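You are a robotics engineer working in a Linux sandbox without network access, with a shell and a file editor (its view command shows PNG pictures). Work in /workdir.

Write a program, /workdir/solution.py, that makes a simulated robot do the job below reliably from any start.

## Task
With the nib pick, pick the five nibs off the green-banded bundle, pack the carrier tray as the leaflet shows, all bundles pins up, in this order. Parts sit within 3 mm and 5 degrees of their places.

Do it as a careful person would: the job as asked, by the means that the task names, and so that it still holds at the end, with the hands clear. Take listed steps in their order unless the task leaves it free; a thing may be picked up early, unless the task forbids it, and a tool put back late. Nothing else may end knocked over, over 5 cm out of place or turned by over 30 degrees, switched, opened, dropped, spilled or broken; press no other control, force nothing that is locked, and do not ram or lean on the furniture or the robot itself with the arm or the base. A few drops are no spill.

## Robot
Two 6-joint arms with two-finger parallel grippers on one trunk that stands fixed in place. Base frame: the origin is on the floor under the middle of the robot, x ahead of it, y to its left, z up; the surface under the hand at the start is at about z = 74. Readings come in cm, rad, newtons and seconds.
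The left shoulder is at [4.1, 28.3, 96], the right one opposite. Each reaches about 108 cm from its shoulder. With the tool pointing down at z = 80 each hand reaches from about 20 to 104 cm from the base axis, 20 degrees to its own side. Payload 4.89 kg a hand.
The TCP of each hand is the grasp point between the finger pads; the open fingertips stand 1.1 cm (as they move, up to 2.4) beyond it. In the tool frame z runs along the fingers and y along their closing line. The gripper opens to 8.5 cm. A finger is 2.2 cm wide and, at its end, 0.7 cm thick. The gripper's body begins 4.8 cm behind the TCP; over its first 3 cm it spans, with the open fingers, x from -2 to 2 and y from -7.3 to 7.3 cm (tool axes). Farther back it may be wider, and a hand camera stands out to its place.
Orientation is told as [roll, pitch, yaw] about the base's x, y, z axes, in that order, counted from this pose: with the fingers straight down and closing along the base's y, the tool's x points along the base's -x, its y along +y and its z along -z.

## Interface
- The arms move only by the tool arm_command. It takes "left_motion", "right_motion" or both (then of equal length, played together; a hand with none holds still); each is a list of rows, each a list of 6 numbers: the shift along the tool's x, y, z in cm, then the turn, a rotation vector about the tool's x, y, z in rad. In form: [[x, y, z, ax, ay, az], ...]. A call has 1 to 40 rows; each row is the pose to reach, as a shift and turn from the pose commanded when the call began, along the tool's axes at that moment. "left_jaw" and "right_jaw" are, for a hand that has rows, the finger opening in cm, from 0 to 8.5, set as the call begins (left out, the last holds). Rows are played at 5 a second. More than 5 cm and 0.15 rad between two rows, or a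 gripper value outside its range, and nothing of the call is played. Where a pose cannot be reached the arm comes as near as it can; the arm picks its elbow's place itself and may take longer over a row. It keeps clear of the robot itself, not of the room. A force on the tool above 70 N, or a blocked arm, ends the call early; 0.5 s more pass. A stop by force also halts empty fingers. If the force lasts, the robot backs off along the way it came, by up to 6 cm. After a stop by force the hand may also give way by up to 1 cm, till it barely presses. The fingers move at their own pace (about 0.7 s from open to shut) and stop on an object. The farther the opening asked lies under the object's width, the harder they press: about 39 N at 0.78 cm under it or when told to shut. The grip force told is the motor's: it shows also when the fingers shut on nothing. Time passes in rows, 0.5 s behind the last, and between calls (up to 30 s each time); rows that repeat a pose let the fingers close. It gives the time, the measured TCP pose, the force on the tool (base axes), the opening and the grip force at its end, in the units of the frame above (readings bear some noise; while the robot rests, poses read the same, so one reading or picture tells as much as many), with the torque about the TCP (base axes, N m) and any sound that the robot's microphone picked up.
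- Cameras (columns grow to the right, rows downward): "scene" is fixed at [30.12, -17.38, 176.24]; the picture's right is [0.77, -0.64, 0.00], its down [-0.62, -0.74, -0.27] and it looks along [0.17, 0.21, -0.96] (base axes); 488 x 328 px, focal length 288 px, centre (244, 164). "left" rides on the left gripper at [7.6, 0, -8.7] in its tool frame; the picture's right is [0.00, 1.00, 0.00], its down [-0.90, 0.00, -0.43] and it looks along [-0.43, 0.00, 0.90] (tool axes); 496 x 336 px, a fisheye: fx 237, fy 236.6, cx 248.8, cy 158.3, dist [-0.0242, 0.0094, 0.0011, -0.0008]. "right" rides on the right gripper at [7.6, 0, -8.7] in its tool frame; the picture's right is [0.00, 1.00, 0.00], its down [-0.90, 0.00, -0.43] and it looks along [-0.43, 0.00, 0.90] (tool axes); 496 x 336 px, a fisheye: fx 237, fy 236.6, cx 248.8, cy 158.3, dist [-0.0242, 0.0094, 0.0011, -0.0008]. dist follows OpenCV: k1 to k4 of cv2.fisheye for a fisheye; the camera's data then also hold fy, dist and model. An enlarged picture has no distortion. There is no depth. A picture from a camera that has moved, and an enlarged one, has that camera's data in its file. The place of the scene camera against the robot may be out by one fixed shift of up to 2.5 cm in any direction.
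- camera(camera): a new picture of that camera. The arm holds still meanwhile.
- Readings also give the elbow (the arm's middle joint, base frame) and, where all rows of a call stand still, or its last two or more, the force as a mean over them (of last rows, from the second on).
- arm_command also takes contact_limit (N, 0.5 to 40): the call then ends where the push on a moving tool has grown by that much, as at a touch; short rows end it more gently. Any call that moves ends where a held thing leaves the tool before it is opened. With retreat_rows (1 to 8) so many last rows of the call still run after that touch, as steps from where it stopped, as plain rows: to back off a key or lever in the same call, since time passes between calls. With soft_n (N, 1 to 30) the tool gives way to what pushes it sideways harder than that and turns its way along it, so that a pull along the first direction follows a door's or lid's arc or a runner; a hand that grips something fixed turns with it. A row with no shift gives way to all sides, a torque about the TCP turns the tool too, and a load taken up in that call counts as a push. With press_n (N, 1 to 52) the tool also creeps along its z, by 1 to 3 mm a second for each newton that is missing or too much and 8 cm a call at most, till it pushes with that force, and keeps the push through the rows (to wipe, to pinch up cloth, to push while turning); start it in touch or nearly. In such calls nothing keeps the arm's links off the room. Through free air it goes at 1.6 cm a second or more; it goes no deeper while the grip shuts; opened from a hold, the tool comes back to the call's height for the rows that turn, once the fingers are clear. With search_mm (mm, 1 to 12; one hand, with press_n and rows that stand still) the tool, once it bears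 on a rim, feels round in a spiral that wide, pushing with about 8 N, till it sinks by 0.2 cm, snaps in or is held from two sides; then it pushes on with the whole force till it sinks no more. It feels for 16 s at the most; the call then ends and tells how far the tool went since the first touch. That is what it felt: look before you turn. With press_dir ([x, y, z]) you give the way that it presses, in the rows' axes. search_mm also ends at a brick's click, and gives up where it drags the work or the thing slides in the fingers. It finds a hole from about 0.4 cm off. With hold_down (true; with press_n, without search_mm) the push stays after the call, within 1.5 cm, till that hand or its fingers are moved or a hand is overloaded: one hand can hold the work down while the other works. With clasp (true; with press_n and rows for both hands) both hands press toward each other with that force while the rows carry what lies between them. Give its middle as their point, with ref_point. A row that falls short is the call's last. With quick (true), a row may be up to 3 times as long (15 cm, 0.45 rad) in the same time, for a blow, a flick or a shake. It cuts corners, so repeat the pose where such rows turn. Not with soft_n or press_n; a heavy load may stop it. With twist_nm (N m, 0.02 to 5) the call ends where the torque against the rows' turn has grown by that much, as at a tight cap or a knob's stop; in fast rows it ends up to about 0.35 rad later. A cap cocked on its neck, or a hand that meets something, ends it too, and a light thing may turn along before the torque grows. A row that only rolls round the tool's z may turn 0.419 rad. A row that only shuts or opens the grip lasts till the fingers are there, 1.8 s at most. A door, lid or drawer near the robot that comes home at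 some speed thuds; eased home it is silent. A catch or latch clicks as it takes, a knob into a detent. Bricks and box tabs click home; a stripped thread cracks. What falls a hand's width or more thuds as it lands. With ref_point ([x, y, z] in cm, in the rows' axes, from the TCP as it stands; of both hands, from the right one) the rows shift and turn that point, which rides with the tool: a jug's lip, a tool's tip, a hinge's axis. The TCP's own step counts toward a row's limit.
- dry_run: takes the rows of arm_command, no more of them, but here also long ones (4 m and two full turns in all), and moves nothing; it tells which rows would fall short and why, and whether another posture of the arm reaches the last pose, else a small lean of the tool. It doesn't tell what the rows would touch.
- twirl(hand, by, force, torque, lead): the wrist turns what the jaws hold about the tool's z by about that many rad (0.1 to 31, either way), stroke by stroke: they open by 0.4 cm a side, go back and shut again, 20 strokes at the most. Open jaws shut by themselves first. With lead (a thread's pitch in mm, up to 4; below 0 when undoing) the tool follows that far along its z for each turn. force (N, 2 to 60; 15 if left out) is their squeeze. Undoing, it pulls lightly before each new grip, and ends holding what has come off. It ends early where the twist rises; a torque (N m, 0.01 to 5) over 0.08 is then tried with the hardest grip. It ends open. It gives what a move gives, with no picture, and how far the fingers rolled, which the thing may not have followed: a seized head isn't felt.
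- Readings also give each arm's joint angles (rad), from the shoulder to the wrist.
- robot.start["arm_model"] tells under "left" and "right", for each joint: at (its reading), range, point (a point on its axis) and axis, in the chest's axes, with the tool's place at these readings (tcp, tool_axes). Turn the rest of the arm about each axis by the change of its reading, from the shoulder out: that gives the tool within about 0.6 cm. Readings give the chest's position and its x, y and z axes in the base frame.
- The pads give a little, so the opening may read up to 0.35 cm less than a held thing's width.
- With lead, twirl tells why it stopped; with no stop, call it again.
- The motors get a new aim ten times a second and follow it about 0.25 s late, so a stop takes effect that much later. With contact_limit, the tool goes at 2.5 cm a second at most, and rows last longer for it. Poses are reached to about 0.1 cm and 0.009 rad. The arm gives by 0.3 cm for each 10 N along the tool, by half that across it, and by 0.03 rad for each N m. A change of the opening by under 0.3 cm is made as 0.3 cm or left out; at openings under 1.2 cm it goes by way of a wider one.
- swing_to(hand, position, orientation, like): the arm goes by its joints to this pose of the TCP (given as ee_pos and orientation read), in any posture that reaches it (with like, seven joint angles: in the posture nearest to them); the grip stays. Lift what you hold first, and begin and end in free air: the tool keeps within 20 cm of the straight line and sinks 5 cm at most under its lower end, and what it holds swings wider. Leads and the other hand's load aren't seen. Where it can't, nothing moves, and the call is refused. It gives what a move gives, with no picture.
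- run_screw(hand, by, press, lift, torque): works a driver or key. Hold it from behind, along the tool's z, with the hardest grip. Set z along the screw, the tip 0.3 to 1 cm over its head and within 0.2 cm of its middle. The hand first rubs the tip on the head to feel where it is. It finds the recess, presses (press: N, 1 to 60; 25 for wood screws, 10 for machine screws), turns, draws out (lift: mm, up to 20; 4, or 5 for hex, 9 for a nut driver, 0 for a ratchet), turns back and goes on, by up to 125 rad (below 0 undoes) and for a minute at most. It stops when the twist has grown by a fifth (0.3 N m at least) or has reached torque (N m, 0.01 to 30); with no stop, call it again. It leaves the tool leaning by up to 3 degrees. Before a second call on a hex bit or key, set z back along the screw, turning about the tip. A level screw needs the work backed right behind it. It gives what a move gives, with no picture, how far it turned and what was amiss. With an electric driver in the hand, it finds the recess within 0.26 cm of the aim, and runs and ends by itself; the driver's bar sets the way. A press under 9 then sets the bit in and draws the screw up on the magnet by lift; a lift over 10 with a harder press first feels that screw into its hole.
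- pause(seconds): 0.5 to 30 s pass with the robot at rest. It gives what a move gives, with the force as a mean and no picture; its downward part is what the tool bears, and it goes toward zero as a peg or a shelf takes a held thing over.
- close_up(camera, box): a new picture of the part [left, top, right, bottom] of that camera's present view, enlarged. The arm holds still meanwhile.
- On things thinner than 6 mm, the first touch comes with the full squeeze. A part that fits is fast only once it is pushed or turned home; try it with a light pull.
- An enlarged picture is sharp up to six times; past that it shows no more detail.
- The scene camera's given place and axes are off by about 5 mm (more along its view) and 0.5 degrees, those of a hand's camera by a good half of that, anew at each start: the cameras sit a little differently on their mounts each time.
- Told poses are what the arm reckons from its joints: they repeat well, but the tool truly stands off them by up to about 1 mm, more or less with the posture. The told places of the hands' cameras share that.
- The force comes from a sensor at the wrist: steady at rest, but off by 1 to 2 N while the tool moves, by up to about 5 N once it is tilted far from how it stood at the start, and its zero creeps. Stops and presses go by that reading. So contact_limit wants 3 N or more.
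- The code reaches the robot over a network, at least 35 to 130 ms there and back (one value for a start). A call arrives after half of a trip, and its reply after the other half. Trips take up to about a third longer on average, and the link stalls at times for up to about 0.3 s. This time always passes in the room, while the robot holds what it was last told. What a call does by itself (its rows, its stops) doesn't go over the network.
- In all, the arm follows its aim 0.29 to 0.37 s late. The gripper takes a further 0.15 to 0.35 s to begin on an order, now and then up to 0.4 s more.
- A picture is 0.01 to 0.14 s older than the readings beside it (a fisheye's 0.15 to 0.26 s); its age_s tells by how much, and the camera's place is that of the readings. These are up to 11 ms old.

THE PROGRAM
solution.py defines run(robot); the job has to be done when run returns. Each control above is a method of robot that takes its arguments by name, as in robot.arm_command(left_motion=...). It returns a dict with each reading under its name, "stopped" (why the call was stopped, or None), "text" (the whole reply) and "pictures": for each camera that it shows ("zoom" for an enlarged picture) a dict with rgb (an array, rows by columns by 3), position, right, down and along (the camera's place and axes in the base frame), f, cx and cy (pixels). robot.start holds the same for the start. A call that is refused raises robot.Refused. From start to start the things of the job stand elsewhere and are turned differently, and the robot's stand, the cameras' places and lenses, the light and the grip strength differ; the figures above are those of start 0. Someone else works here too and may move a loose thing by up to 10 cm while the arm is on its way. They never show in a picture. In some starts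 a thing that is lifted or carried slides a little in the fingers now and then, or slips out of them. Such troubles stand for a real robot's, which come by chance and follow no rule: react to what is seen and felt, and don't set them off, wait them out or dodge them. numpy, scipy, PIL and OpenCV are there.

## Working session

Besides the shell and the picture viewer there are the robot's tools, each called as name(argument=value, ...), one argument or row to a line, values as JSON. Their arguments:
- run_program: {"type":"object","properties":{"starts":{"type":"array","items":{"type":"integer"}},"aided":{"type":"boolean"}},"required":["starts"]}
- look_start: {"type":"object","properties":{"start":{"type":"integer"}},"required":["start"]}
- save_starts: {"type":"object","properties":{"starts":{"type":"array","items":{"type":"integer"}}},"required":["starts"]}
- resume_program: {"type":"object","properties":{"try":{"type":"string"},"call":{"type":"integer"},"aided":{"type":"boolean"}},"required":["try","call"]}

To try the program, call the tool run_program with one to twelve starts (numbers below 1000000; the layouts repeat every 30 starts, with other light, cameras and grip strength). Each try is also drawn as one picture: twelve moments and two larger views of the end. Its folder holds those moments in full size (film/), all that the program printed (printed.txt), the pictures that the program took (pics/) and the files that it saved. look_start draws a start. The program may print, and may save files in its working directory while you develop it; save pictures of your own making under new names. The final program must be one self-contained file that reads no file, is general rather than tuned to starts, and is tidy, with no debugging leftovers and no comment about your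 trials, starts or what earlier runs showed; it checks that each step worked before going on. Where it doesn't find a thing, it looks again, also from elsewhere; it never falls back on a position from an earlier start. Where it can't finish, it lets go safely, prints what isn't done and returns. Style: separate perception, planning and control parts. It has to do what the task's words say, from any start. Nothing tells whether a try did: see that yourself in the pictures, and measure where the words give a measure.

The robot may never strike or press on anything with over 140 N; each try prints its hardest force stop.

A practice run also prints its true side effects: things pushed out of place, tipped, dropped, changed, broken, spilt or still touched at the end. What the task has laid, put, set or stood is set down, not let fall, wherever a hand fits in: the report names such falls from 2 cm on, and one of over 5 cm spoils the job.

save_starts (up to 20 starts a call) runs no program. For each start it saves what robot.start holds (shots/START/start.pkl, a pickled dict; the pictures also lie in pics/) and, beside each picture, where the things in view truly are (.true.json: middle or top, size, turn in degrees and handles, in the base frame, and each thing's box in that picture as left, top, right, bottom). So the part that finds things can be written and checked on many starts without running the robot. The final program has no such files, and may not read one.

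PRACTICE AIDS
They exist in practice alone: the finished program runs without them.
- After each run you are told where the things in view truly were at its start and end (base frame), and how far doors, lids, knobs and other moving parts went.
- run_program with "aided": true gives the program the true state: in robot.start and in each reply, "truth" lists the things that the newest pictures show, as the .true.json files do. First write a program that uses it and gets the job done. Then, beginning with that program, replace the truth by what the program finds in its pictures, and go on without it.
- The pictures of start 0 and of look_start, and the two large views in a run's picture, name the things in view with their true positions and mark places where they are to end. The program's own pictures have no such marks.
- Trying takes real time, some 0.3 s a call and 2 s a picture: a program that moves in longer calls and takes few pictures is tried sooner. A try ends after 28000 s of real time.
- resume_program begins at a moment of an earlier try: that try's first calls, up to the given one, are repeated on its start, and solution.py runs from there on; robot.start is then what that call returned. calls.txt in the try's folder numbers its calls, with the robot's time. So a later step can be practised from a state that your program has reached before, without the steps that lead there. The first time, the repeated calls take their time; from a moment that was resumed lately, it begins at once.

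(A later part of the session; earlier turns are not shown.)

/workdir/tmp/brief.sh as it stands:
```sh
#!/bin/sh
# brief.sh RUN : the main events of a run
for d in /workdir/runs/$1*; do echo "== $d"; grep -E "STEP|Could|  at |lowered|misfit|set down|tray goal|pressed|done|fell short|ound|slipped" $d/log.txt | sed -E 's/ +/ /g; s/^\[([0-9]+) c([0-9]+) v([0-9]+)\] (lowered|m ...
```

run_program(
  starts=[79,77,66,41,42,44,46,51,52,53,55,57],
  aided=true,
)

```text
start 79: the program ran to its end; ended at 1121 s after 543 calls; force stops 0; side effects: none; picture: runs/021_start79/film.png
truly, at the start (base frame, cm): nib pick middle [68.0, -1.2, 75.7], turned -90.0 degrees; green-banded bundle middle [68.4, 13.2, 76.0], turned 160.0 degrees; carrier tray middle [97.4, 0.3, 76.2], turned 1.0 degrees; slotted divider middle [85.6, 27.7, 75.9], turned -90.0 degrees; slotted divider middle [101.8, 26.1, 75.9], turned -107.0 degrees; slotted divider middle [93.7, 29.0, 76.3], turned -90.0 degrees; slotted divider middle [97.1, 29.0, 76.3], turned -90.0 degrees; picked tube bundle middle [69.4, 39.5, 76.3], turned -86.0 degrees; picked tube bundle middle [77.1, 39.5, 77.7], turned -50.0 degrees; picked tube bundle middle [69.3, 29.1, 76.3], turned 81.0 degrees; picked tube bundle middle [77.1, 29.0, 76.3], turned -93.0 degrees; picked tube bundle middle [70.1, -17.9, 77.7], turned 69.0 degrees; picked tube bundle middle [77.9, -17.9, 76.3], turned 92.0 degrees; picked tube bundle middle [70.0, -28.3, 76.3], turned -88.0 degrees; picked tube bundle middle [77.9, -28.3, 77.7], turned -171.0 degrees; dust hood middle [95.3, -22.6, 77.2], turned -88.0 degrees
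truly, at the end (base frame, cm): nib pick middle [68.0, -1.1, 75.7], turned -90.0 degrees; green-banded bundle middle [79.4, 0.4, 77.8], turned -75.0 degrees; carrier tray middle [79.5, 0.4, 76.2], turned 0.0 degrees; slotted divider middle [79.5, -2.2, 76.3], turned 180.0 degrees; slotted divider middle [79.5, 2.9, 76.3], turned 180.0 degrees; slotted divider middle [81.9, 0.3, 76.3], turned 90.0 degrees; slotted divider middle [76.9, 0.4, 76.3], turned 90.0 degrees; picked tube bundle middle [84.4, 5.4, 77.8], turned -45.0 degrees; picked tube bundle middle [74.5, 5.4, 77.8], turned -97.0 degrees; picked tube bundle middle [79.3, 5.3, 77.8], turned -45.0 degrees; picked tube bundle middle [74.4, 0.5, 77.8], turned -46.0 degrees; picked tube bundle middle [74.6, -4.7, 77.8], turned 114.0 degrees; picked tube bundle middle [84.3, 0.2, 77.8], turned 45.0 degrees; picked tube bundle middle [84.2, -4.7, 77.8], turned 44.0 degrees; picked tube bundle middle [79.5, -4.5, 77.8], turned -126.0 degrees; dust hood middle [79.5, 0.3, 80.5], turned -90.0 degrees
[469 c235] Could not yet fit the dividers: the divider slipped out of the left hand.
[1121 c543] The job is done.
[1121 c543] real 1959 cpu 85

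start 77: the program ran to its end; ended at 1111 s after 527 calls; force stops 0; side effects: none; picture: runs/021_start77/film.png
truly, at the start (base frame, cm): nib pick middle [68.0, -11.2, 75.7], turned -90.0 degrees; green-banded bundle middle [67.9, 4.0, 76.0], turned 136.0 degrees; carrier tray middle [88.3, -6.9, 76.2], turned -96.0 degrees; slotted divider middle [86.9, 19.0, 76.3], turned -90.0 degrees; slotted divider middle [90.3, 18.8, 76.3], turned -91.0 degrees; slotted divider middle [93.7, 19.0, 76.3], turned -90.0 degrees; slotted divider middle [97.1, 19.0, 76.3], turned -90.0 degrees; picked tube bundle middle [70.4, 30.8, 76.3], turned -97.0 degrees; picked tube bundle middle [78.0, 29.3, 77.7], turned -61.0 degrees; picked tube bundle middle [68.4, 20.6, 76.3], turned 71.0 degrees; picked tube bundle middle [76.1, 19.1, 76.3], turned -103.0 degrees; picked tube bundle middle [71.6, -31.6, 77.7], turned 54.0 degrees; picked tube bundle middle [79.2, -33.7, 76.3], turned 77.0 degrees; picked tube bundle middle [68.9, -41.6, 76.3], turned -103.0 degrees; picked tube bundle middle [76.5, -43.7, 77.7], turned 174.0 degrees; dust hood middle [97.2, -29.7, 77.2], turned -90.0 degrees
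truly, at the end (base frame, cm): nib pick middle [68.1, -11.1, 75.7], turned -90.0 degrees; green-banded bundle middle [78.1, -2.3, 77.8], turned -1.0 degrees; carrier tray middle [78.2, -2.3, 76.2], turned -81.0 degrees; slotted divider middle [80.7, -1.9, 76.3], turned -81.0 degrees; slotted divider middle [75.8, -2.6, 76.3], turned -81.0 degrees; slotted divider middle [77.9, 0.2, 76.3], turned 9.0 degrees; slotted divider middle [78.6, -4.8, 76.3], turned 9.0 degrees; picked tube bundle middle [72.6, 1.9, 77.8], turned -67.0 degrees; picked tube bundle middle [82.4, 3.4, 77.8], turned -92.0 degrees; picked tube bundle middle [77.4, 2.7, 77.8], turned -30.0 degrees; picked tube bundle middle [83.1, -1.5, 77.8], turned -30.0 degrees; picked tube bundle middle [79.0, -7.4, 77.8], turned 115.0 degrees; picked tube bundle middle [73.1, -3.2, 77.8], turned 60.0 degrees; picked tube bundle middle [83.7, -6.5, 77.8], turned 60.0 degrees; picked tube bundle middle [73.9, -7.8, 77.8], turned -126.0 degrees; dust hood middle [78.2, -2.3, 80.5], turned -81.0 degrees
[537 c267] Could not yet fit the dividers: the divider does not go into its place.
[716 c354] Could not yet pack the eight other bundles: the bundle is not where it was.
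[1110 c527] The job is done.
[1110 c527] real 1946 cpu 77

start 66: the program ran to its end; ended at 1169 s after 577 calls; force stops 0; side effects: none; picture: runs/021_start66/film.png
truly, at the start (base frame, cm): nib pick middle [68.0, -6.2, 75.7], turned -90.0 degrees; green-banded bundle middle [67.7, 8.8, 76.0], turned 161.0 degrees; carrier tray middle [82.3, 2.3, 76.2], turned -87.0 degrees; slotted divider middle [86.9, 24.0, 76.3], turned -90.0 degrees; slotted divider middle [100.6, 23.6, 75.9], turned -79.0 degrees; slotted divider middle [93.7, 24.0, 76.3], turned -90.0 degrees; slotted divider middle [97.1, 24.0, 76.3], turned -90.0 degrees; picked tube bundle middle [69.4, 34.4, 76.3], turned -81.0 degrees; picked tube bundle middle [77.1, 35.0, 77.7], turned -46.0 degrees; picked tube bundle middle [70.2, 24.0, 76.3], turned 86.0 degrees; picked tube bundle middle [77.9, 24.6, 76.3], turned -88.0 degrees; picked tube bundle middle [67.8, -24.3, 77.7], turned 73.0 degrees; picked tube bundle middle [75.6, -23.8, 76.3], turned 96.0 degrees; picked tube bundle middle [68.5, -34.6, 76.3], turned -84.0 degrees; picked tube bundle middle [76.3, -34.2, 77.7], turned -167.0 degrees; dust hood middle [94.7, -18.8, 77.2], turned -173.0 degrees
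truly, at the end (base frame, cm): nib pick middle [68.1, -6.2, 75.7], turned -89.0 degrees; green-banded bundle middle [79.3, 2.4, 77.8], turned -108.0 degrees; carrier tray middle [79.3, 2.4, 76.2], turned -87.0 degrees; slotted divider middle [79.5, -0.1, 76.3], turned 3.0 degrees; slotted divider middle [79.2, 4.9, 76.3], turned 3.0 degrees; slotted divider middle [81.8, 2.5, 76.3], turned 93.0 degrees; slotted divider middle [76.8, 2.2, 76.3], turned -87.0 degrees; picked tube bundle middle [79.0, 7.4, 77.8], turned -44.0 degrees; picked tube bundle middle [74.1, 7.1, 77.8], turned -91.0 degrees; picked tube bundle middle [84.0, 7.7, 77.8], turned -45.0 degrees; picked tube bundle middle [84.3, 2.7, 77.8], turned -45.0 degrees; picked tube bundle middle [74.6, -2.9, 77.8], turned 119.0 degrees; picked tube bundle middle [74.5, 2.0, 77.8], turned 45.0 degrees; picked tube bundle middle [84.4, -2.4, 77.8], turned 46.0 degrees; picked tube bundle middle [79.6, -2.5, 77.8], turned -122.0 degrees; dust hood middle [79.3, 2.4, 80.5], turned -177.0 degrees
[1169 c577] The job is done.
[1169 c577] real 2061 cpu 80

start 41: the program ran to its end; ended at 1069 s after 523 calls; force stops 0; side effects: none; picture: runs/021_start41/film.png
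truly, at the start (base frame, cm): nib pick middle [53.0, -11.2, 75.7], turned -90.0 degrees; green-banded bundle middle [52.4, 3.7, 76.0], turned -170.0 degrees; carrier tray middle [71.2, -7.4, 76.2], turned 80.0 degrees; slotted divider middle [71.9, 19.0, 76.3], turned -90.0 degrees; slotted divider middle [75.3, 19.0, 76.3], turned -90.0 degrees; slotted divider middle [78.7, 19.0, 76.3], turned -90.0 degrees; slotted divider middle [82.1, 19.0, 76.3], turned -90.0 degrees; picked tube bundle middle [53.2, 31.6, 76.3], turned -78.0 degrees; picked tube bundle middle [60.9, 32.6, 77.7], turned -43.0 degrees; picked tube bundle middle [54.5, 21.2, 76.3], turned 89.0 degrees; picked tube bundle middle [62.3, 22.3, 76.3], turned -85.0 degrees; picked tube bundle middle [52.8, -33.0, 77.7], turned 73.0 degrees; picked tube bundle middle [60.6, -32.5, 76.3], turned 96.0 degrees; picked tube bundle middle [53.3, -43.3, 76.3], turned -84.0 degrees; picked tube bundle middle [61.2, -42.9, 77.7], turned -167.0 degrees; dust hood middle [80.5, -34.3, 77.2], turned -102.0 degrees
truly, at the end (base frame, cm): nib pick middle [53.0, -11.1, 75.7], turned -90.0 degrees; green-banded bundle middle [71.4, -7.3, 77.8], turned -57.0 degrees; carrier tray middle [71.3, -7.4, 76.2], turned 80.0 degrees; slotted divider middle [73.8, -7.8, 76.3], turned 80.0 degrees; slotted divider middle [68.9, -7.0, 76.3], turned 80.0 degrees; slotted divider middle [71.7, -5.0, 76.3], turned 170.0 degrees; slotted divider middle [70.9, -9.9, 76.3], turned 170.0 degrees; picked tube bundle middle [72.2, -2.5, 77.8], turned -60.0 degrees; picked tube bundle middle [67.4, -1.6, 77.8], turned -103.0 degrees; picked tube bundle middle [77.1, -3.3, 77.8], turned -65.0 degrees; picked tube bundle middle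 [66.5, -6.4, 77.8], turned -133.0 degrees; picked tube bundle middle [70.4, -12.4, 77.8], turned 103.0 degrees; picked tube bundle middle [76.2, -8.4, 77.8], turned 31.0 degrees; picked tube bundle middle [65.3, -11.4, 77.8], turned 31.0 degrees; picked tube bundle middle [75.4, -13.3, 77.8], turned -137.0 degrees; dust hood middle [71.3, -7.4, 80.5], turned -100.0 degrees
[151 c67] Could not yet pick the nibs off the green bundle: the green bundle slipped out of the left hand.
[680 c339] Could not yet pack the eight other bundles: the bundle slipped out of the left hand.
[756 c377] Could not yet pack the eight other bundles: the bundle slipped out of the left hand.
[1069 c523] The job is done.
[1069 c523] real 1858 cpu 78

start 42: the program ran to its end; ended at 1017 s after 506 calls; force stops 0; side effects: none; picture: runs/021_start42/film.png
truly, at the start (base frame, cm): nib pick middle [58.0, -1.2, 75.7], turned -90.0 degrees; green-banded bundle middle [60.8, 10.0, 76.0], turned 159.0 degrees; carrier tray middle [77.3, 5.9, 76.2], turned -93.0 degrees; slotted divider middle [76.9, 29.0, 76.3], turned -90.0 degrees; slotted divider middle [80.3, 29.0, 76.3], turned -90.0 degrees; slotted divider middle [83.8, 29.5, 76.3], turned -90.0 degrees; slotted divider middle [87.1, 29.0, 76.3], turned -90.0 degrees; picked tube bundle middle [59.8, 39.0, 76.3], turned -81.0 degrees; picked tube bundle middle [67.5, 39.6, 77.7], turned -46.0 degrees; picked tube bundle middle [60.6, 28.6, 76.3], turned 86.0 degrees; picked tube bundle middle [68.4, 29.2, 76.3], turned -88.0 degrees; picked tube bundle middle [58.3, -20.8, 77.7], turned 70.0 degrees; picked tube bundle middle [66.1, -20.8, 76.3], turned 93.0 degrees; picked tube bundle middle [58.2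, -31.2, 76.3], turned -87.0 degrees; picked tube bundle middle [66.1, -31.2, 77.7], turned -170.0 degrees; dust hood middle [83.4, -16.1, 77.2], turned -88.0 degrees
truly, at the end (base frame, cm): nib pick middle [58.0, -1.2, 75.7], turned -90.0 degrees; green-banded bundle middle [76.3, 4.5, 77.8], turned -77.0 degrees; carrier tray middle [76.3, 4.4, 76.2], turned -93.0 degrees; slotted divider middle [76.2, 1.9, 76.3], turned -3.0 degrees; slotted divider middle [76.5, 6.8, 76.3], turned -3.0 degrees; slotted divider middle [78.8, 4.2, 76.3], turned -93.0 degrees; slotted divider middle [73.9, 4.5, 76.3], turned -93.0 degrees; picked tube bundle middle [76.4, 9.3, 77.8], turned -44.0 degrees; picked tube bundle middle [71.7, 9.7, 77.8], turned -90.0 degrees; picked tube bundle middle [81.4, 9.0, 77.8], turned -46.0 degrees; picked tube bundle middle [71.3, 4.7, 77.8], turned -45.0 degrees; picked tube bundle middle [76.1, -0.7, 77.8], turned 114.0 degrees; picked tube bundle middle [81.4, 3.9, 77.8], turned 45.0 degrees; picked tube bundle middle [71.0, -0.4, 77.8], turned 45.0 degrees; picked tube bundle middle [81.1, -1.0, 77.8], turned -125.0 degrees; dust hood middle [76.4, 4.4, 80.5], turned -93.0 degrees
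[520 c268] Could not yet put the green bundle in the middle: the green bundle is not where it was.
[1017 c506] The job is done.
[1017 c506] real 1774 cpu 71

start 44: the program ran to its end; ended at 1035 s after 495 calls; force stops 0; side effects: none; picture: runs/021_start44/film.png
truly, at the start (base frame, cm): nib pick middle [58.0, 3.8, 75.7], turned -90.0 degrees; green-banded bundle middle [63.0, 16.1, 76.0], turned 176.0 degrees; carrier tray middle [80.3, 13.1, 76.2], turned 179.0 degrees; slotted divider middle [76.9, 34.0, 76.3], turned -90.0 degrees; slotted divider middle [80.3, 34.0, 76.3], turned -90.0 degrees; slotted divider middle [83.7, 34.0, 76.3], turned -90.0 degrees; slotted divider middle [87.1, 34.0, 76.3], turned -90.0 degrees; picked tube bundle middle [57.9, 43.0, 76.3], turned -82.0 degrees; picked tube bundle middle [65.6, 43.6, 77.7], turned -47.0 degrees; picked tube bundle middle [58.5, 32.7, 76.3], turned 85.0 degrees; picked tube bundle middle [66.3, 33.1, 76.3], turned -89.0 degrees; picked tube bundle middle [60.1, -15.6, 77.7], turned 74.0 degrees; picked tube bundle middle [67.9, -15.0, 76.3], turned 97.0 degrees; picked tube bundle middle [60.8, -25.9, 76.3], turned -83.0 degrees; picked tube bundle middle [68.6, -25.4, 77.7], turned -166.0 degrees; dust hood middle [86.6, -11.4, 77.2], turned 96.0 degrees
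truly, at the end (base frame, cm): nib pick middle [58.0, 4.0, 75.7], turned -90.0 degrees; green-banded bundle middle [73.1, 8.7, 77.8], turned -75.0 degrees; carrier tray middle [73.2, 8.6, 76.2], turned 179.0 degrees; slotted divider middle [73.2, 6.1, 76.3], turned -1.0 degrees; slotted divider middle [73.3, 11.1, 76.3], turned -1.0 degrees; slotted divider middle [75.7, 8.5, 76.3], turned -91.0 degrees; slotted divider middle [70.7, 8.6, 76.3], turned -91.0 degrees; picked tube bundle middle [73.2, 13.7, 77.8], turned -46.0 degrees; picked tube bundle middle [68.4, 13.8, 77.8], turned -94.0 degrees; picked tube bundle middle [78.2, 13.6, 77.8], turned -45.0 degrees; picked tube bundle middle [68.1, 8.7, 77.8], turned -46.0 degrees; picked tube bundle middle [78.3, 3.4, 77.8], turned 119.0 degrees; picked tube bundle middle [78.2, 8.3, 77.8], turned 45.0 degrees; picked tube bundle middle [68.0, 3.6, 77.8], turned 44.0 degrees; picked tube bundle middle [73.1, 3.7, 77.8], turned -121.0 degrees; dust hood middle [73.2, 8.6, 80.5], turned 89.0 degrees
[654 c321] Could not yet pack the eight other bundles: the bundle is not where it was.
[1035 c495] The job is done.
[1035 c495] real 1786 cpu 76

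start 46: the program ran to its end; ended at 1030 s after 514 calls; force stops 0; side effects: none; picture: runs/021_start46/film.png
truly, at the start (base frame, cm): nib pick middle [63.0, -1.2, 75.7], turned -90.0 degrees; green-banded bundle middle [64.4, 11.1, 76.0], turned -164.0 degrees; carrier tray middle [83.9, 2.7, 76.2], turned 80.0 degrees; slotted divider middle [81.9, 30.1, 76.3], turned -90.0 degrees; slotted divider middle [85.3, 29.0, 76.3], turned -90.0 degrees; slotted divider middle [88.7, 29.0, 76.3], turned -90.0 degrees; slotted divider middle [92.1, 29.0, 76.3], turned -90.0 degrees; picked tube bundle middle [63.7, 37.2, 76.3], turned -85.0 degrees; picked tube bundle middle [71.5, 37.4, 77.7], turned -49.0 degrees; picked tube bundle middle [63.9, 26.8, 76.3], turned 82.0 degrees; picked tube bundle middle [71.7, 26.9, 76.3], turned -92.0 degrees; picked tube bundle middle [62.5, -23.4, 77.7], turned 69.0 degrees; picked tube bundle middle [70.3, -23.4, 76.3], turned 92.0 degrees; picked tube bundle middle [62.4, -33.7, 76.3], turned -88.0 degrees; picked tube bundle middle [70.3, -33.8, 77.7], turned -171.0 degrees; dust hood middle [88.1, -24.2, 77.2], turned -103.0 degrees
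truly, at the end (base frame, cm): nib pick middle [62.9, -1.2, 75.7], turned -90.0 degrees; green-banded bundle middle [78.7, 1.3, 77.8], turned -60.0 degrees; carrier tray middle [78.8, 1.2, 76.2], turned 80.0 degrees; slotted divider middle [81.2, 0.7, 76.3], turned -100.0 degrees; slotted divider middle [76.3, 1.6, 76.3], turned -100.0 degrees; slotted divider middle [79.2, 3.6, 76.3], turned -10.0 degrees; slotted divider middle [78.3, -1.3, 76.3], turned -10.0 degrees; picked tube bundle middle [79.6, 6.2, 77.8], turned -59.0 degrees; picked tube bundle middle [74.8, 7.0, 77.8], turned -110.0 degrees; picked tube bundle middle [84.5, 5.2, 77.8], turned -60.0 degrees; picked tube bundle middle [73.9, 2.1, 77.8], turned -61.0 degrees; picked tube bundle middle [82.8, -4.7, 77.8], turned 99.0 degrees; picked tube bundle middle [83.7, 0.3, 77.8], turned 30.0 degrees; picked tube bundle middle [72.8, -2.9, 77.8], turned 32.0 degrees; picked tube bundle middle [77.9, -3.6, 77.8], turned -142.0 degrees; dust hood middle [78.7, 1.2, 80.5], turned -100.0 degrees
[376 c196] Could not yet fit the dividers: the divider slipped out of the left hand.
[433 c222] Could not yet fit the dividers: the divider slipped out of the left hand.
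[1030 c514] The job is done.
[1030 c514] real 1804 cpu 84

start 51: the program ran to its end; ended at 1006 s after 484 calls; force stops 0; side effects: none; picture: runs/021_start51/film.png
truly, at the start (base frame, cm): nib pick middle [48.0, -6.2, 75.7], turned -90.0 degrees; green-banded bundle middle [53.9, 2.7, 76.0], turned 169.0 degrees; carrier tray middle [75.3, 4.3, 76.2], turned 18.0 degrees; slotted divider middle [66.9, 24.0, 76.3], turned -90.0 degrees; slotted divider middle [70.3, 24.0, 76.3], turned -90.0 degrees; slotted divider middle [73.7, 24.0, 76.3], turned -90.0 degrees; slotted divider middle [77.1, 24.0, 76.3], turned -90.0 degrees; picked tube bundle middle [48.6, 34.5, 76.3], turned -83.0 degrees; picked tube bundle middle [56.3, 34.8, 77.7], turned -48.0 degrees; picked tube bundle middle [48.9, 24.1, 76.3], turned 84.0 degrees; picked tube bundle middle [56.7, 24.4, 76.3], turned -90.0 degrees; picked tube bundle middle [48.6, -25.0, 77.7], turned 79.0 degrees; picked tube bundle middle [56.3, -23.8, 76.3], turned 102.0 degrees; picked tube bundle middle [50.2, -35.2, 76.3], turned -78.0 degrees; picked tube bundle middle [57.9, -34.0, 77.7], turned -161.0 degrees; dust hood middle [76.9, -16.5, 77.2], turned 90.0 degrees
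truly, at the end (base frame, cm): nib pick middle [48.0, -6.0, 75.7], turned -90.0 degrees; green-banded bundle middle [75.1, 4.3, 77.8], turned -28.0 degrees; carrier tray middle [75.3, 4.3, 76.2], turned 18.0 degrees; slotted divider middle [76.1, 1.9, 76.3], turned -162.0 degrees; slotted divider middle [74.5, 6.6, 76.3], turned -162.0 degrees; slotted divider middle [77.7, 5.0, 76.3], turned -72.0 degrees; slotted divider middle [72.9, 3.4, 76.3], turned -72.0 degrees; picked tube bundle middle [73.8, 9.1, 77.8], turned -2.0 degrees; picked tube bundle middle [78.5, 10.7, 77.8], turned -78.0 degrees; picked tube bundle middle [69.0, 7.6, 77.8], turned -31.0 degrees; picked tube bundle middle [80.0, 5.8, 77.8], turned -30.0 degrees; picked tube bundle middle [76.8, -0.5, 77.8], turned 139.0 degrees; picked tube bundle middle [56.3, -23.7, 76.3], turned -30.0 degrees; picked tube bundle middle [48.5, -32.3, 76.3], turned -41.0 degrees; picked tube bundle middle [72.2, -2.0, 77.8], turned -107.0 degrees; dust hood middle [76.9, -16.5, 77.2], turned 90.0 degrees
[788 c393] Could not yet pack the eight other bundles: the bundle slipped out of the right hand.
[846 c420] Could not yet pack the eight other bundles: the bundle slipped out of the right hand.
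[864 c427] Could not yet pack the eight other bundles: the fingers met something on their way to the bundle.
[881 c434] Could not yet pack the eight other bundles: the fingers met something on their way to the bundle.
[1006 c484] Not done: pack the eight other bundles; fit the hood
[1006 c484] real 1678 cpu 92

start 52: the program ran to its end; ended at 1335 s after 638 calls; force stops 0; side effects: none; picture: runs/021_start52/film.png
truly, at the start (base frame, cm): nib pick middle [58.0, -1.2, 75.7], turned -90.0 degrees; green-banded bundle middle [56.2, 9.3, 76.0], turned -178.0 degrees; carrier tray middle [76.8, 2.3, 76.2], turned 10.0 degrees; slotted divider middle [76.9, 29.0, 76.3], turned -90.0 degrees; slotted divider middle [80.3, 29.0, 76.3], turned -90.0 degrees; slotted divider middle [83.7, 29.0, 76.3], turned -90.0 degrees; slotted divider middle [87.1, 29.0, 76.3], turned -90.0 degrees; picked tube bundle middle [59.9, 38.5, 76.3], turned -83.0 degrees; picked tube bundle middle [67.6, 39.0, 77.7], turned -47.0 degrees; picked tube bundle middle [60.4, 28.2, 76.3], turned 85.0 degrees; picked tube bundle middle [68.2, 28.5, 76.3], turned -90.0 degrees; picked tube bundle middle [63.4, -22.2, 77.7], turned 70.0 degrees; picked tube bundle middle [71.3, -22.0, 76.3], turned 93.0 degrees; picked tube bundle middle [63.5, -32.5, 76.3], turned -87.0 degrees; picked tube bundle middle [71.4, -32.4, 77.7], turned -170.0 degrees; dust hood middle [89.1, -21.7, 77.2], turned 177.0 degrees
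truly, at the end (base frame, cm): nib pick middle [57.9, -1.1, 75.7], turned -90.0 degrees; green-banded bundle middle [76.7, 2.4, 77.8], turned -33.0 degrees; carrier tray middle [76.8, 2.3, 76.2], turned 10.0 degrees; slotted divider middle [77.3, -0.2, 76.3], turned 10.0 degrees; slotted divider middle [76.4, 4.8, 76.3], turned -170.0 degrees; slotted divider middle [79.3, 2.7, 76.3], turned 100.0 degrees; slotted divider middle [74.4, 1.8, 76.3], turned 100.0 degrees; picked tube bundle middle [75.8, 7.1, 77.8], turned -32.0 degrees; picked tube bundle middle [80.8, 8.1, 77.8], turned -78.0 degrees; picked tube bundle middle [71.0, 6.4, 77.8], turned -102.0 degrees; picked tube bundle middle [81.6, 3.2, 77.8], turned -29.0 degrees; picked tube bundle middle [77.7, -2.8, 77.8], turned 130.0 degrees; picked tube bundle middle [71.9, 1.2, 77.8], turned 61.0 degrees; picked tube bundle middle [82.6, -1.9, 77.8], turned 59.0 degrees; picked tube bundle middle [72.7, -3.4, 77.8], turned -108.0 degrees; dust hood middle [76.8, 2.2, 80.5], turned -170.0 degrees
[393 c202] Could not yet fit the dividers: the divider does not go into its place.
[519 c256] Could not yet fit the dividers: the divider does not go into its place.
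[597 c291] Could not yet fit the dividers: the divider does not go into its place.
[753 c365] Could not yet put the green bundle in the middle: the green bundle slipped out of the left hand.
[1335 c638] The job is done.
[1335 c638] real 2370 cpu 94

start 53: the program ran to its end; ended at 946 s after 473 calls; force stops 0; side effects: none; picture: runs/021_start53/film.png
truly, at the start (base frame, cm): nib pick middle [48.0, -11.2, 75.7], turned -90.0 degrees; green-banded bundle middle [47.6, -0.1, 76.0], turned 180.0 degrees; carrier tray middle [67.8, -5.9, 76.2], turned -170.0 degrees; slotted divider middle [66.9, 19.0, 76.3], turned -90.0 degrees; slotted divider middle [70.3, 19.0, 76.3], turned -90.0 degrees; slotted divider middle [73.7, 19.0, 76.3], turned -90.0 degrees; slotted divider middle [77.1, 19.0, 76.3], turned -90.0 degrees; picked tube bundle middle [48.9, 25.0, 76.3], turned -82.0 degrees; picked tube bundle middle [56.7, 25.6, 77.7], turned -46.0 degrees; picked tube bundle middle [49.6, 14.6, 76.3], turned 86.0 degrees; picked tube bundle middle [57.4, 15.2, 76.3], turned -88.0 degrees; picked tube bundle middle [48.6, -32.8, 77.7], turned 64.0 degrees; picked tube bundle middle [56.4, -33.5, 76.3], turned 87.0 degrees; picked tube bundle middle [47.6, -43.1, 76.3], turned -93.0 degrees; picked tube bundle middle [55.4, -43.9, 77.7], turned -176.0 degrees; dust hood middle [75.8, -36.0, 77.2], turned 73.0 degrees
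truly, at the end (base frame, cm): nib pick middle [47.7, -10.9, 75.7], turned -90.0 degrees; green-banded bundle middle [67.7, -6.0, 77.8], turned 42.0 degrees; carrier tray middle [67.8, -6.0, 76.2], turned -170.0 degrees; slotted divider middle [68.3, -8.5, 76.3], turned -170.0 degrees; slotted divider middle [67.4, -3.5, 76.3], turned 11.0 degrees; slotted divider middle [70.3, -5.6, 76.3], turned -80.0 degrees; slotted divider middle [65.4, -6.5, 76.3], turned -79.0 degrees; picked tube bundle middle [66.9, -1.0, 77.8], turned -30.0 degrees; picked tube bundle middle [71.8, -0.1, 77.8], turned -76.0 degrees; picked tube bundle middle [62.0, -1.9, 77.8], turned -29.0 degrees; picked tube bundle middle [72.7, -5.0, 77.8], turned -31.0 degrees; picked tube bundle middle [63.8, -11.9, 77.8], turned 124.0 degrees; picked tube bundle middle [63.1, -7.0, 77.8], turned 61.0 degrees; picked tube bundle middle [73.6, -10.0, 77.8], turned 0.0 degrees; picked tube bundle middle [68.8, -10.9, 77.8], turned -116.0 degrees; dust hood middle [67.8, -6.0, 80.5], turned 100.0 degrees
[144 c65] Could not yet pick the nibs off the green bundle: the green bundle slipped out of the left hand.
[946 c473] The job is done.
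[946 c473] real 1665 cpu 71

start 55: the program ran to its end; ended at 974 s after 482 calls; force stops 0; side effects: none; picture: runs/021_start55/film.png
truly, at the start (base frame, cm): nib pick middle [48.0, -16.2, 75.7], turned -90.0 degrees; green-banded bundle middle [54.9, -4.6, 76.0], turned 166.0 degrees; carrier tray middle [70.4, -10.3, 76.2], turned -180.0 degrees; slotted divider middle [66.9, 14.0, 76.3], turned -90.0 degrees; slotted divider middle [70.3, 14.0, 76.3], turned -90.0 degrees; slotted divider middle [73.7, 14.0, 76.3], turned -90.0 degrees; slotted divider middle [77.1, 14.0, 76.3], turned -90.0 degrees; picked tube bundle middle [49.4, 21.8, 76.3], turned -86.0 degrees; picked tube bundle middle [57.1, 21.8, 77.7], turned -51.0 degrees; picked tube bundle middle [49.2, 11.4, 76.3], turned 81.0 degrees; picked tube bundle middle [57.0, 11.3, 76.3], turned -93.0 degrees; picked tube bundle middle [50.8, -33.6, 77.7], turned 59.0 degrees; picked tube bundle middle [58.4, -35.1, 76.3], turned 81.0 degrees; picked tube bundle middle [48.7, -43.7, 76.3], turned -99.0 degrees; picked tube bundle middle [56.4, -45.3, 77.7], turned 179.0 degrees; dust hood middle [83.7, -43.9, 77.2], turned 91.0 degrees
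truly, at the end (base frame, cm): nib pick middle [48.0, -16.1, 75.7], turned -90.0 degrees; green-banded bundle middle [70.4, -10.2, 77.8], turned -46.0 degrees; carrier tray middle [70.4, -10.3, 76.2], turned -180.0 degrees; slotted divider middle [70.4, -12.8, 76.3], turned 0.0 degrees; slotted divider middle [70.4, -7.8, 76.3], turned -180.0 degrees; slotted divider middle [72.9, -10.2, 76.3], turned 90.0 degrees; slotted divider middle [67.9, -10.3, 76.3], turned 90.0 degrees; picked tube bundle middle [65.4, -5.1, 77.8], turned -45.0 degrees; picked tube bundle middle [75.4, -5.1, 77.8], turned -97.0 degrees; picked tube bundle middle [70.2, -5.2, 77.8], turned -45.0 degrees; picked tube bundle middle [75.2, -10.2, 77.8], turned -45.0 degrees; picked tube bundle middle [70.4, -15.4, 77.8], turned 104.0 degrees; picked tube bundle middle [65.3, -10.4, 77.8], turned 45.0 degrees; picked tube bundle middle [75.5, -15.4, 77.8], turned -14.0 degrees; picked tube bundle middle [65.6, -15.2, 77.8], turned -136.0 degrees; dust hood middle [70.4, -10.3, 80.5], turned 90.0 degrees
[737 c370] Could not yet pack the eight other bundles: the left hand was stopped on its way: fell short.
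[974 c482] The job is done.
[974 c482] real 1715 cpu 70

start 57: the program ran to its end; ended at 967 s after 495 calls; force stops 0; side effects: none; picture: runs/021_start57/film.png
truly, at the start (base frame, cm): nib pick middle [63.0, -11.2, 75.7], turned -90.0 degrees; green-banded bundle middle [62.1, -0.8, 76.0], turned -172.0 degrees; carrier tray middle [78.6, -4.2, 76.2], turned -90.0 degrees; slotted divider middle [81.9, 19.0, 76.3], turned -90.0 degrees; slotted divider middle [85.3, 19.0, 76.3], turned -90.0 degrees; slotted divider middle [88.7, 19.0, 76.3], turned -90.0 degrees; slotted divider middle [92.1, 19.0, 76.3], turned -90.0 degrees; picked tube bundle middle [65.9, 25.4, 76.3], turned -88.0 degrees; picked tube bundle middle [73.6, 25.1, 77.7], turned -53.0 degrees; picked tube bundle middle [65.4, 15.1, 76.3], turned 79.0 degrees; picked tube bundle middle [73.2, 14.7, 76.3], turned -95.0 degrees; picked tube bundle middle [64.6, -27.6, 77.7], turned 65.0 degrees; picked tube bundle middle [72.4, -28.2, 76.3], turned 88.0 degrees; picked tube bundle middle [63.7, -37.9, 76.3], turned -92.0 degrees; picked tube bundle middle [71.6, -38.6, 77.7], turned -175.0 degrees; dust hood middle [89.8, -24.4, 77.2], turned 98.0 degrees
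truly, at the end (base frame, cm): nib pick middle [63.0, -11.0, 75.7], turned -90.0 degrees; green-banded bundle middle [76.3, -4.2, 77.8], turned -43.0 degrees; carrier tray middle [76.4, -4.2, 76.2], turned -90.0 degrees; slotted divider middle [76.4, -6.7, 76.3], turned 0.0 degrees; slotted divider middle [76.4, -1.7, 76.3], turned 0.0 degrees; slotted divider middle [78.9, -4.2, 76.3], turned -90.0 degrees; slotted divider middle [73.9, -4.2, 76.3], turned -90.0 degrees; picked tube bundle middle [81.3, 0.8, 77.8], turned -46.0 degrees; picked tube bundle middle [71.5, 0.8, 77.8], turned -98.0 degrees; picked tube bundle middle [76.3, 0.9, 77.8], turned -46.0 degrees; picked tube bundle middle [81.2, -4.1, 77.8], turned -46.0 degrees; picked tube bundle middle [71.4, -9.1, 77.8], turned 110.0 degrees; picked tube bundle middle [71.4, -4.3, 77.8], turned 45.0 degrees; picked tube bundle middle [81.3, -9.3, 77.8], turned 45.0 degrees; picked tube bundle middle [76.4, -9.2, 77.8], turned -131.0 degrees; dust hood middle [76.4, -4.2, 80.5], turned 90.0 degrees
[632 c329] Could not yet pack the eight other bundles: the bundle slipped out of the left hand.
[638 c333] Could not yet pack the eight other bundles: the bundle is not where it was.
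[966 c495] The job is done.
[966 c495] real 1716 cpu 76
```

```bash
cd /workdir && wc -l src/*.py && tmp/brief.sh 021_start51 | tail -60
```

```text
   118 src/a_geom.py
    85 src/b_kin.py
    59 src/b_parts.py
   104 src/c_view.py
   111 src/d_fit.py
   166 src/e_blue.py
   209 src/f_bundle.py
   109 src/g_divider.py
   102 src/h_pick.py
    79 src/i_refit.py
   191 src/j_room.py
   322 src/k_plan.py
   168 src/m_ctl.py
   161 src/n_scout.py
   436 src/p_job.py
  2420 total
== /workdir/runs/021_start51

[0 c0 v0] STEP look over the bench 
[124 c59 v25] STEP pick the nibs off the green bundle down pick  0.03; down green  0.12; 
[347 c179 v46] STEP put the pick back 
[347 c179 v46] STEP fit the dividers L -0.05; m0.04; L -0.07; m0.02; L -0.05; m0.02; L -0.05; m0.03; 
[481 c247 v66] STEP put the green in the middle L green -0.03; m0.11; 
[513 c264 v71] STEP pack the eight other bundles L 0.03; m0.08; down  0.08; L -0.07; m0.09; down  0.07; L 0.01; m0.12; down  0.03; L 0.0; m0.01; L -0.24; m0.26; 
[788 c393 v100] Could not yet pack the eight other bundles: the slipped out of the right hand. 
[788 c393 v100] at persist:2285 > pack_bundles:2399 > pack_bundle:2375 > centre:2382 > fetch:2051 > take:2041 > move:1728 > follow:1725 > play:1703 > feel_load:1712 L -0.22; m0.02; 
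[846 c420 v107] Could not yet pack the eight other bundles: the slipped out of the right hand. 
[846 c420 v107] at persist:2285 > pack_bundles:2399 > pack_bundle:2373 > stand_up:2100 > put_down:2088 > set_down:2061 > travel:1751 > fly:1738 > follow:1725 > play:1703  
[864 c427 v109] Could not yet pack the eight other bundles: the fingers met something on their way to the bundle. 
[864 c427 v109] at persist:2285 > pack_bundles:2399 > pack_bundle:2373 > stand_up:2094 > take:2033 
[881 c434 v111] Could not yet pack the eight other bundles: the fingers met something on their way to the bundle. 
[881 c434 v111] at persist:2285 > pack_bundles:2399 > pack_bundle:2373 > stand_up:2094 > take:2033 
[898 c441 v113] Could not yet pack the eight other bundles: the fingers met something on their way to the bundle. 
[898 c441 v113] at persist:2285 > pack_bundles:2399 > pack_bundle:2373 > stand_up:2094 > take:2033 
[915 c448 v115] Could not yet pack the eight other bundles: the fingers met something on their way to the bundle. 
[915 c448 v115] at persist:2285 > pack_bundles:2399 > pack_bundle:2373 > stand_up:2094 > take:2033 
[932 c455 v117] Could not yet pack the eight other bundles: the fingers met something on their way to the bundle. 
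[932 c455 v117] at persist:2285 > pack_bundles:2399 > pack_bundle:2373 > stand_up:2094 > take:2033 
[949 c462 v119] Could not yet pack the eight other bundles: the fingers met something on their way to the bundle. 
[949 c462 v119] at persist:2285 > pack_bundles:2399 > pack_bundle:2373 > stand_up:2094 > take:2033 
[966 c469 v121] Could not yet pack the eight other bundles: the fingers met something on their way to the bundle. 
[966 c469 v121] at persist:2285 > pack_bundles:2399 > pack_bundle:2373 > stand_up:2094 > take:2033 
[984 c476 v123] Could not yet pack the eight other bundles: the fingers met something on their way to the bundle. 
[984 c476 v123] at persist:2285 > pack_bundles:2399 > pack_bundle:2373 > stand_up:2094 > take:2033 
[1001 c483 v125] Could not yet pack the eight other bundles: the fingers met something on their way to the bundle. 
[1001 c483 v125] at persist:2285 > pack_bundles:2399 > pack_bundle:2373 > stand_up:2094 > take:2033 
[1006 c484 v125] Not done: pack the eight other bundles; fit the hood 
```

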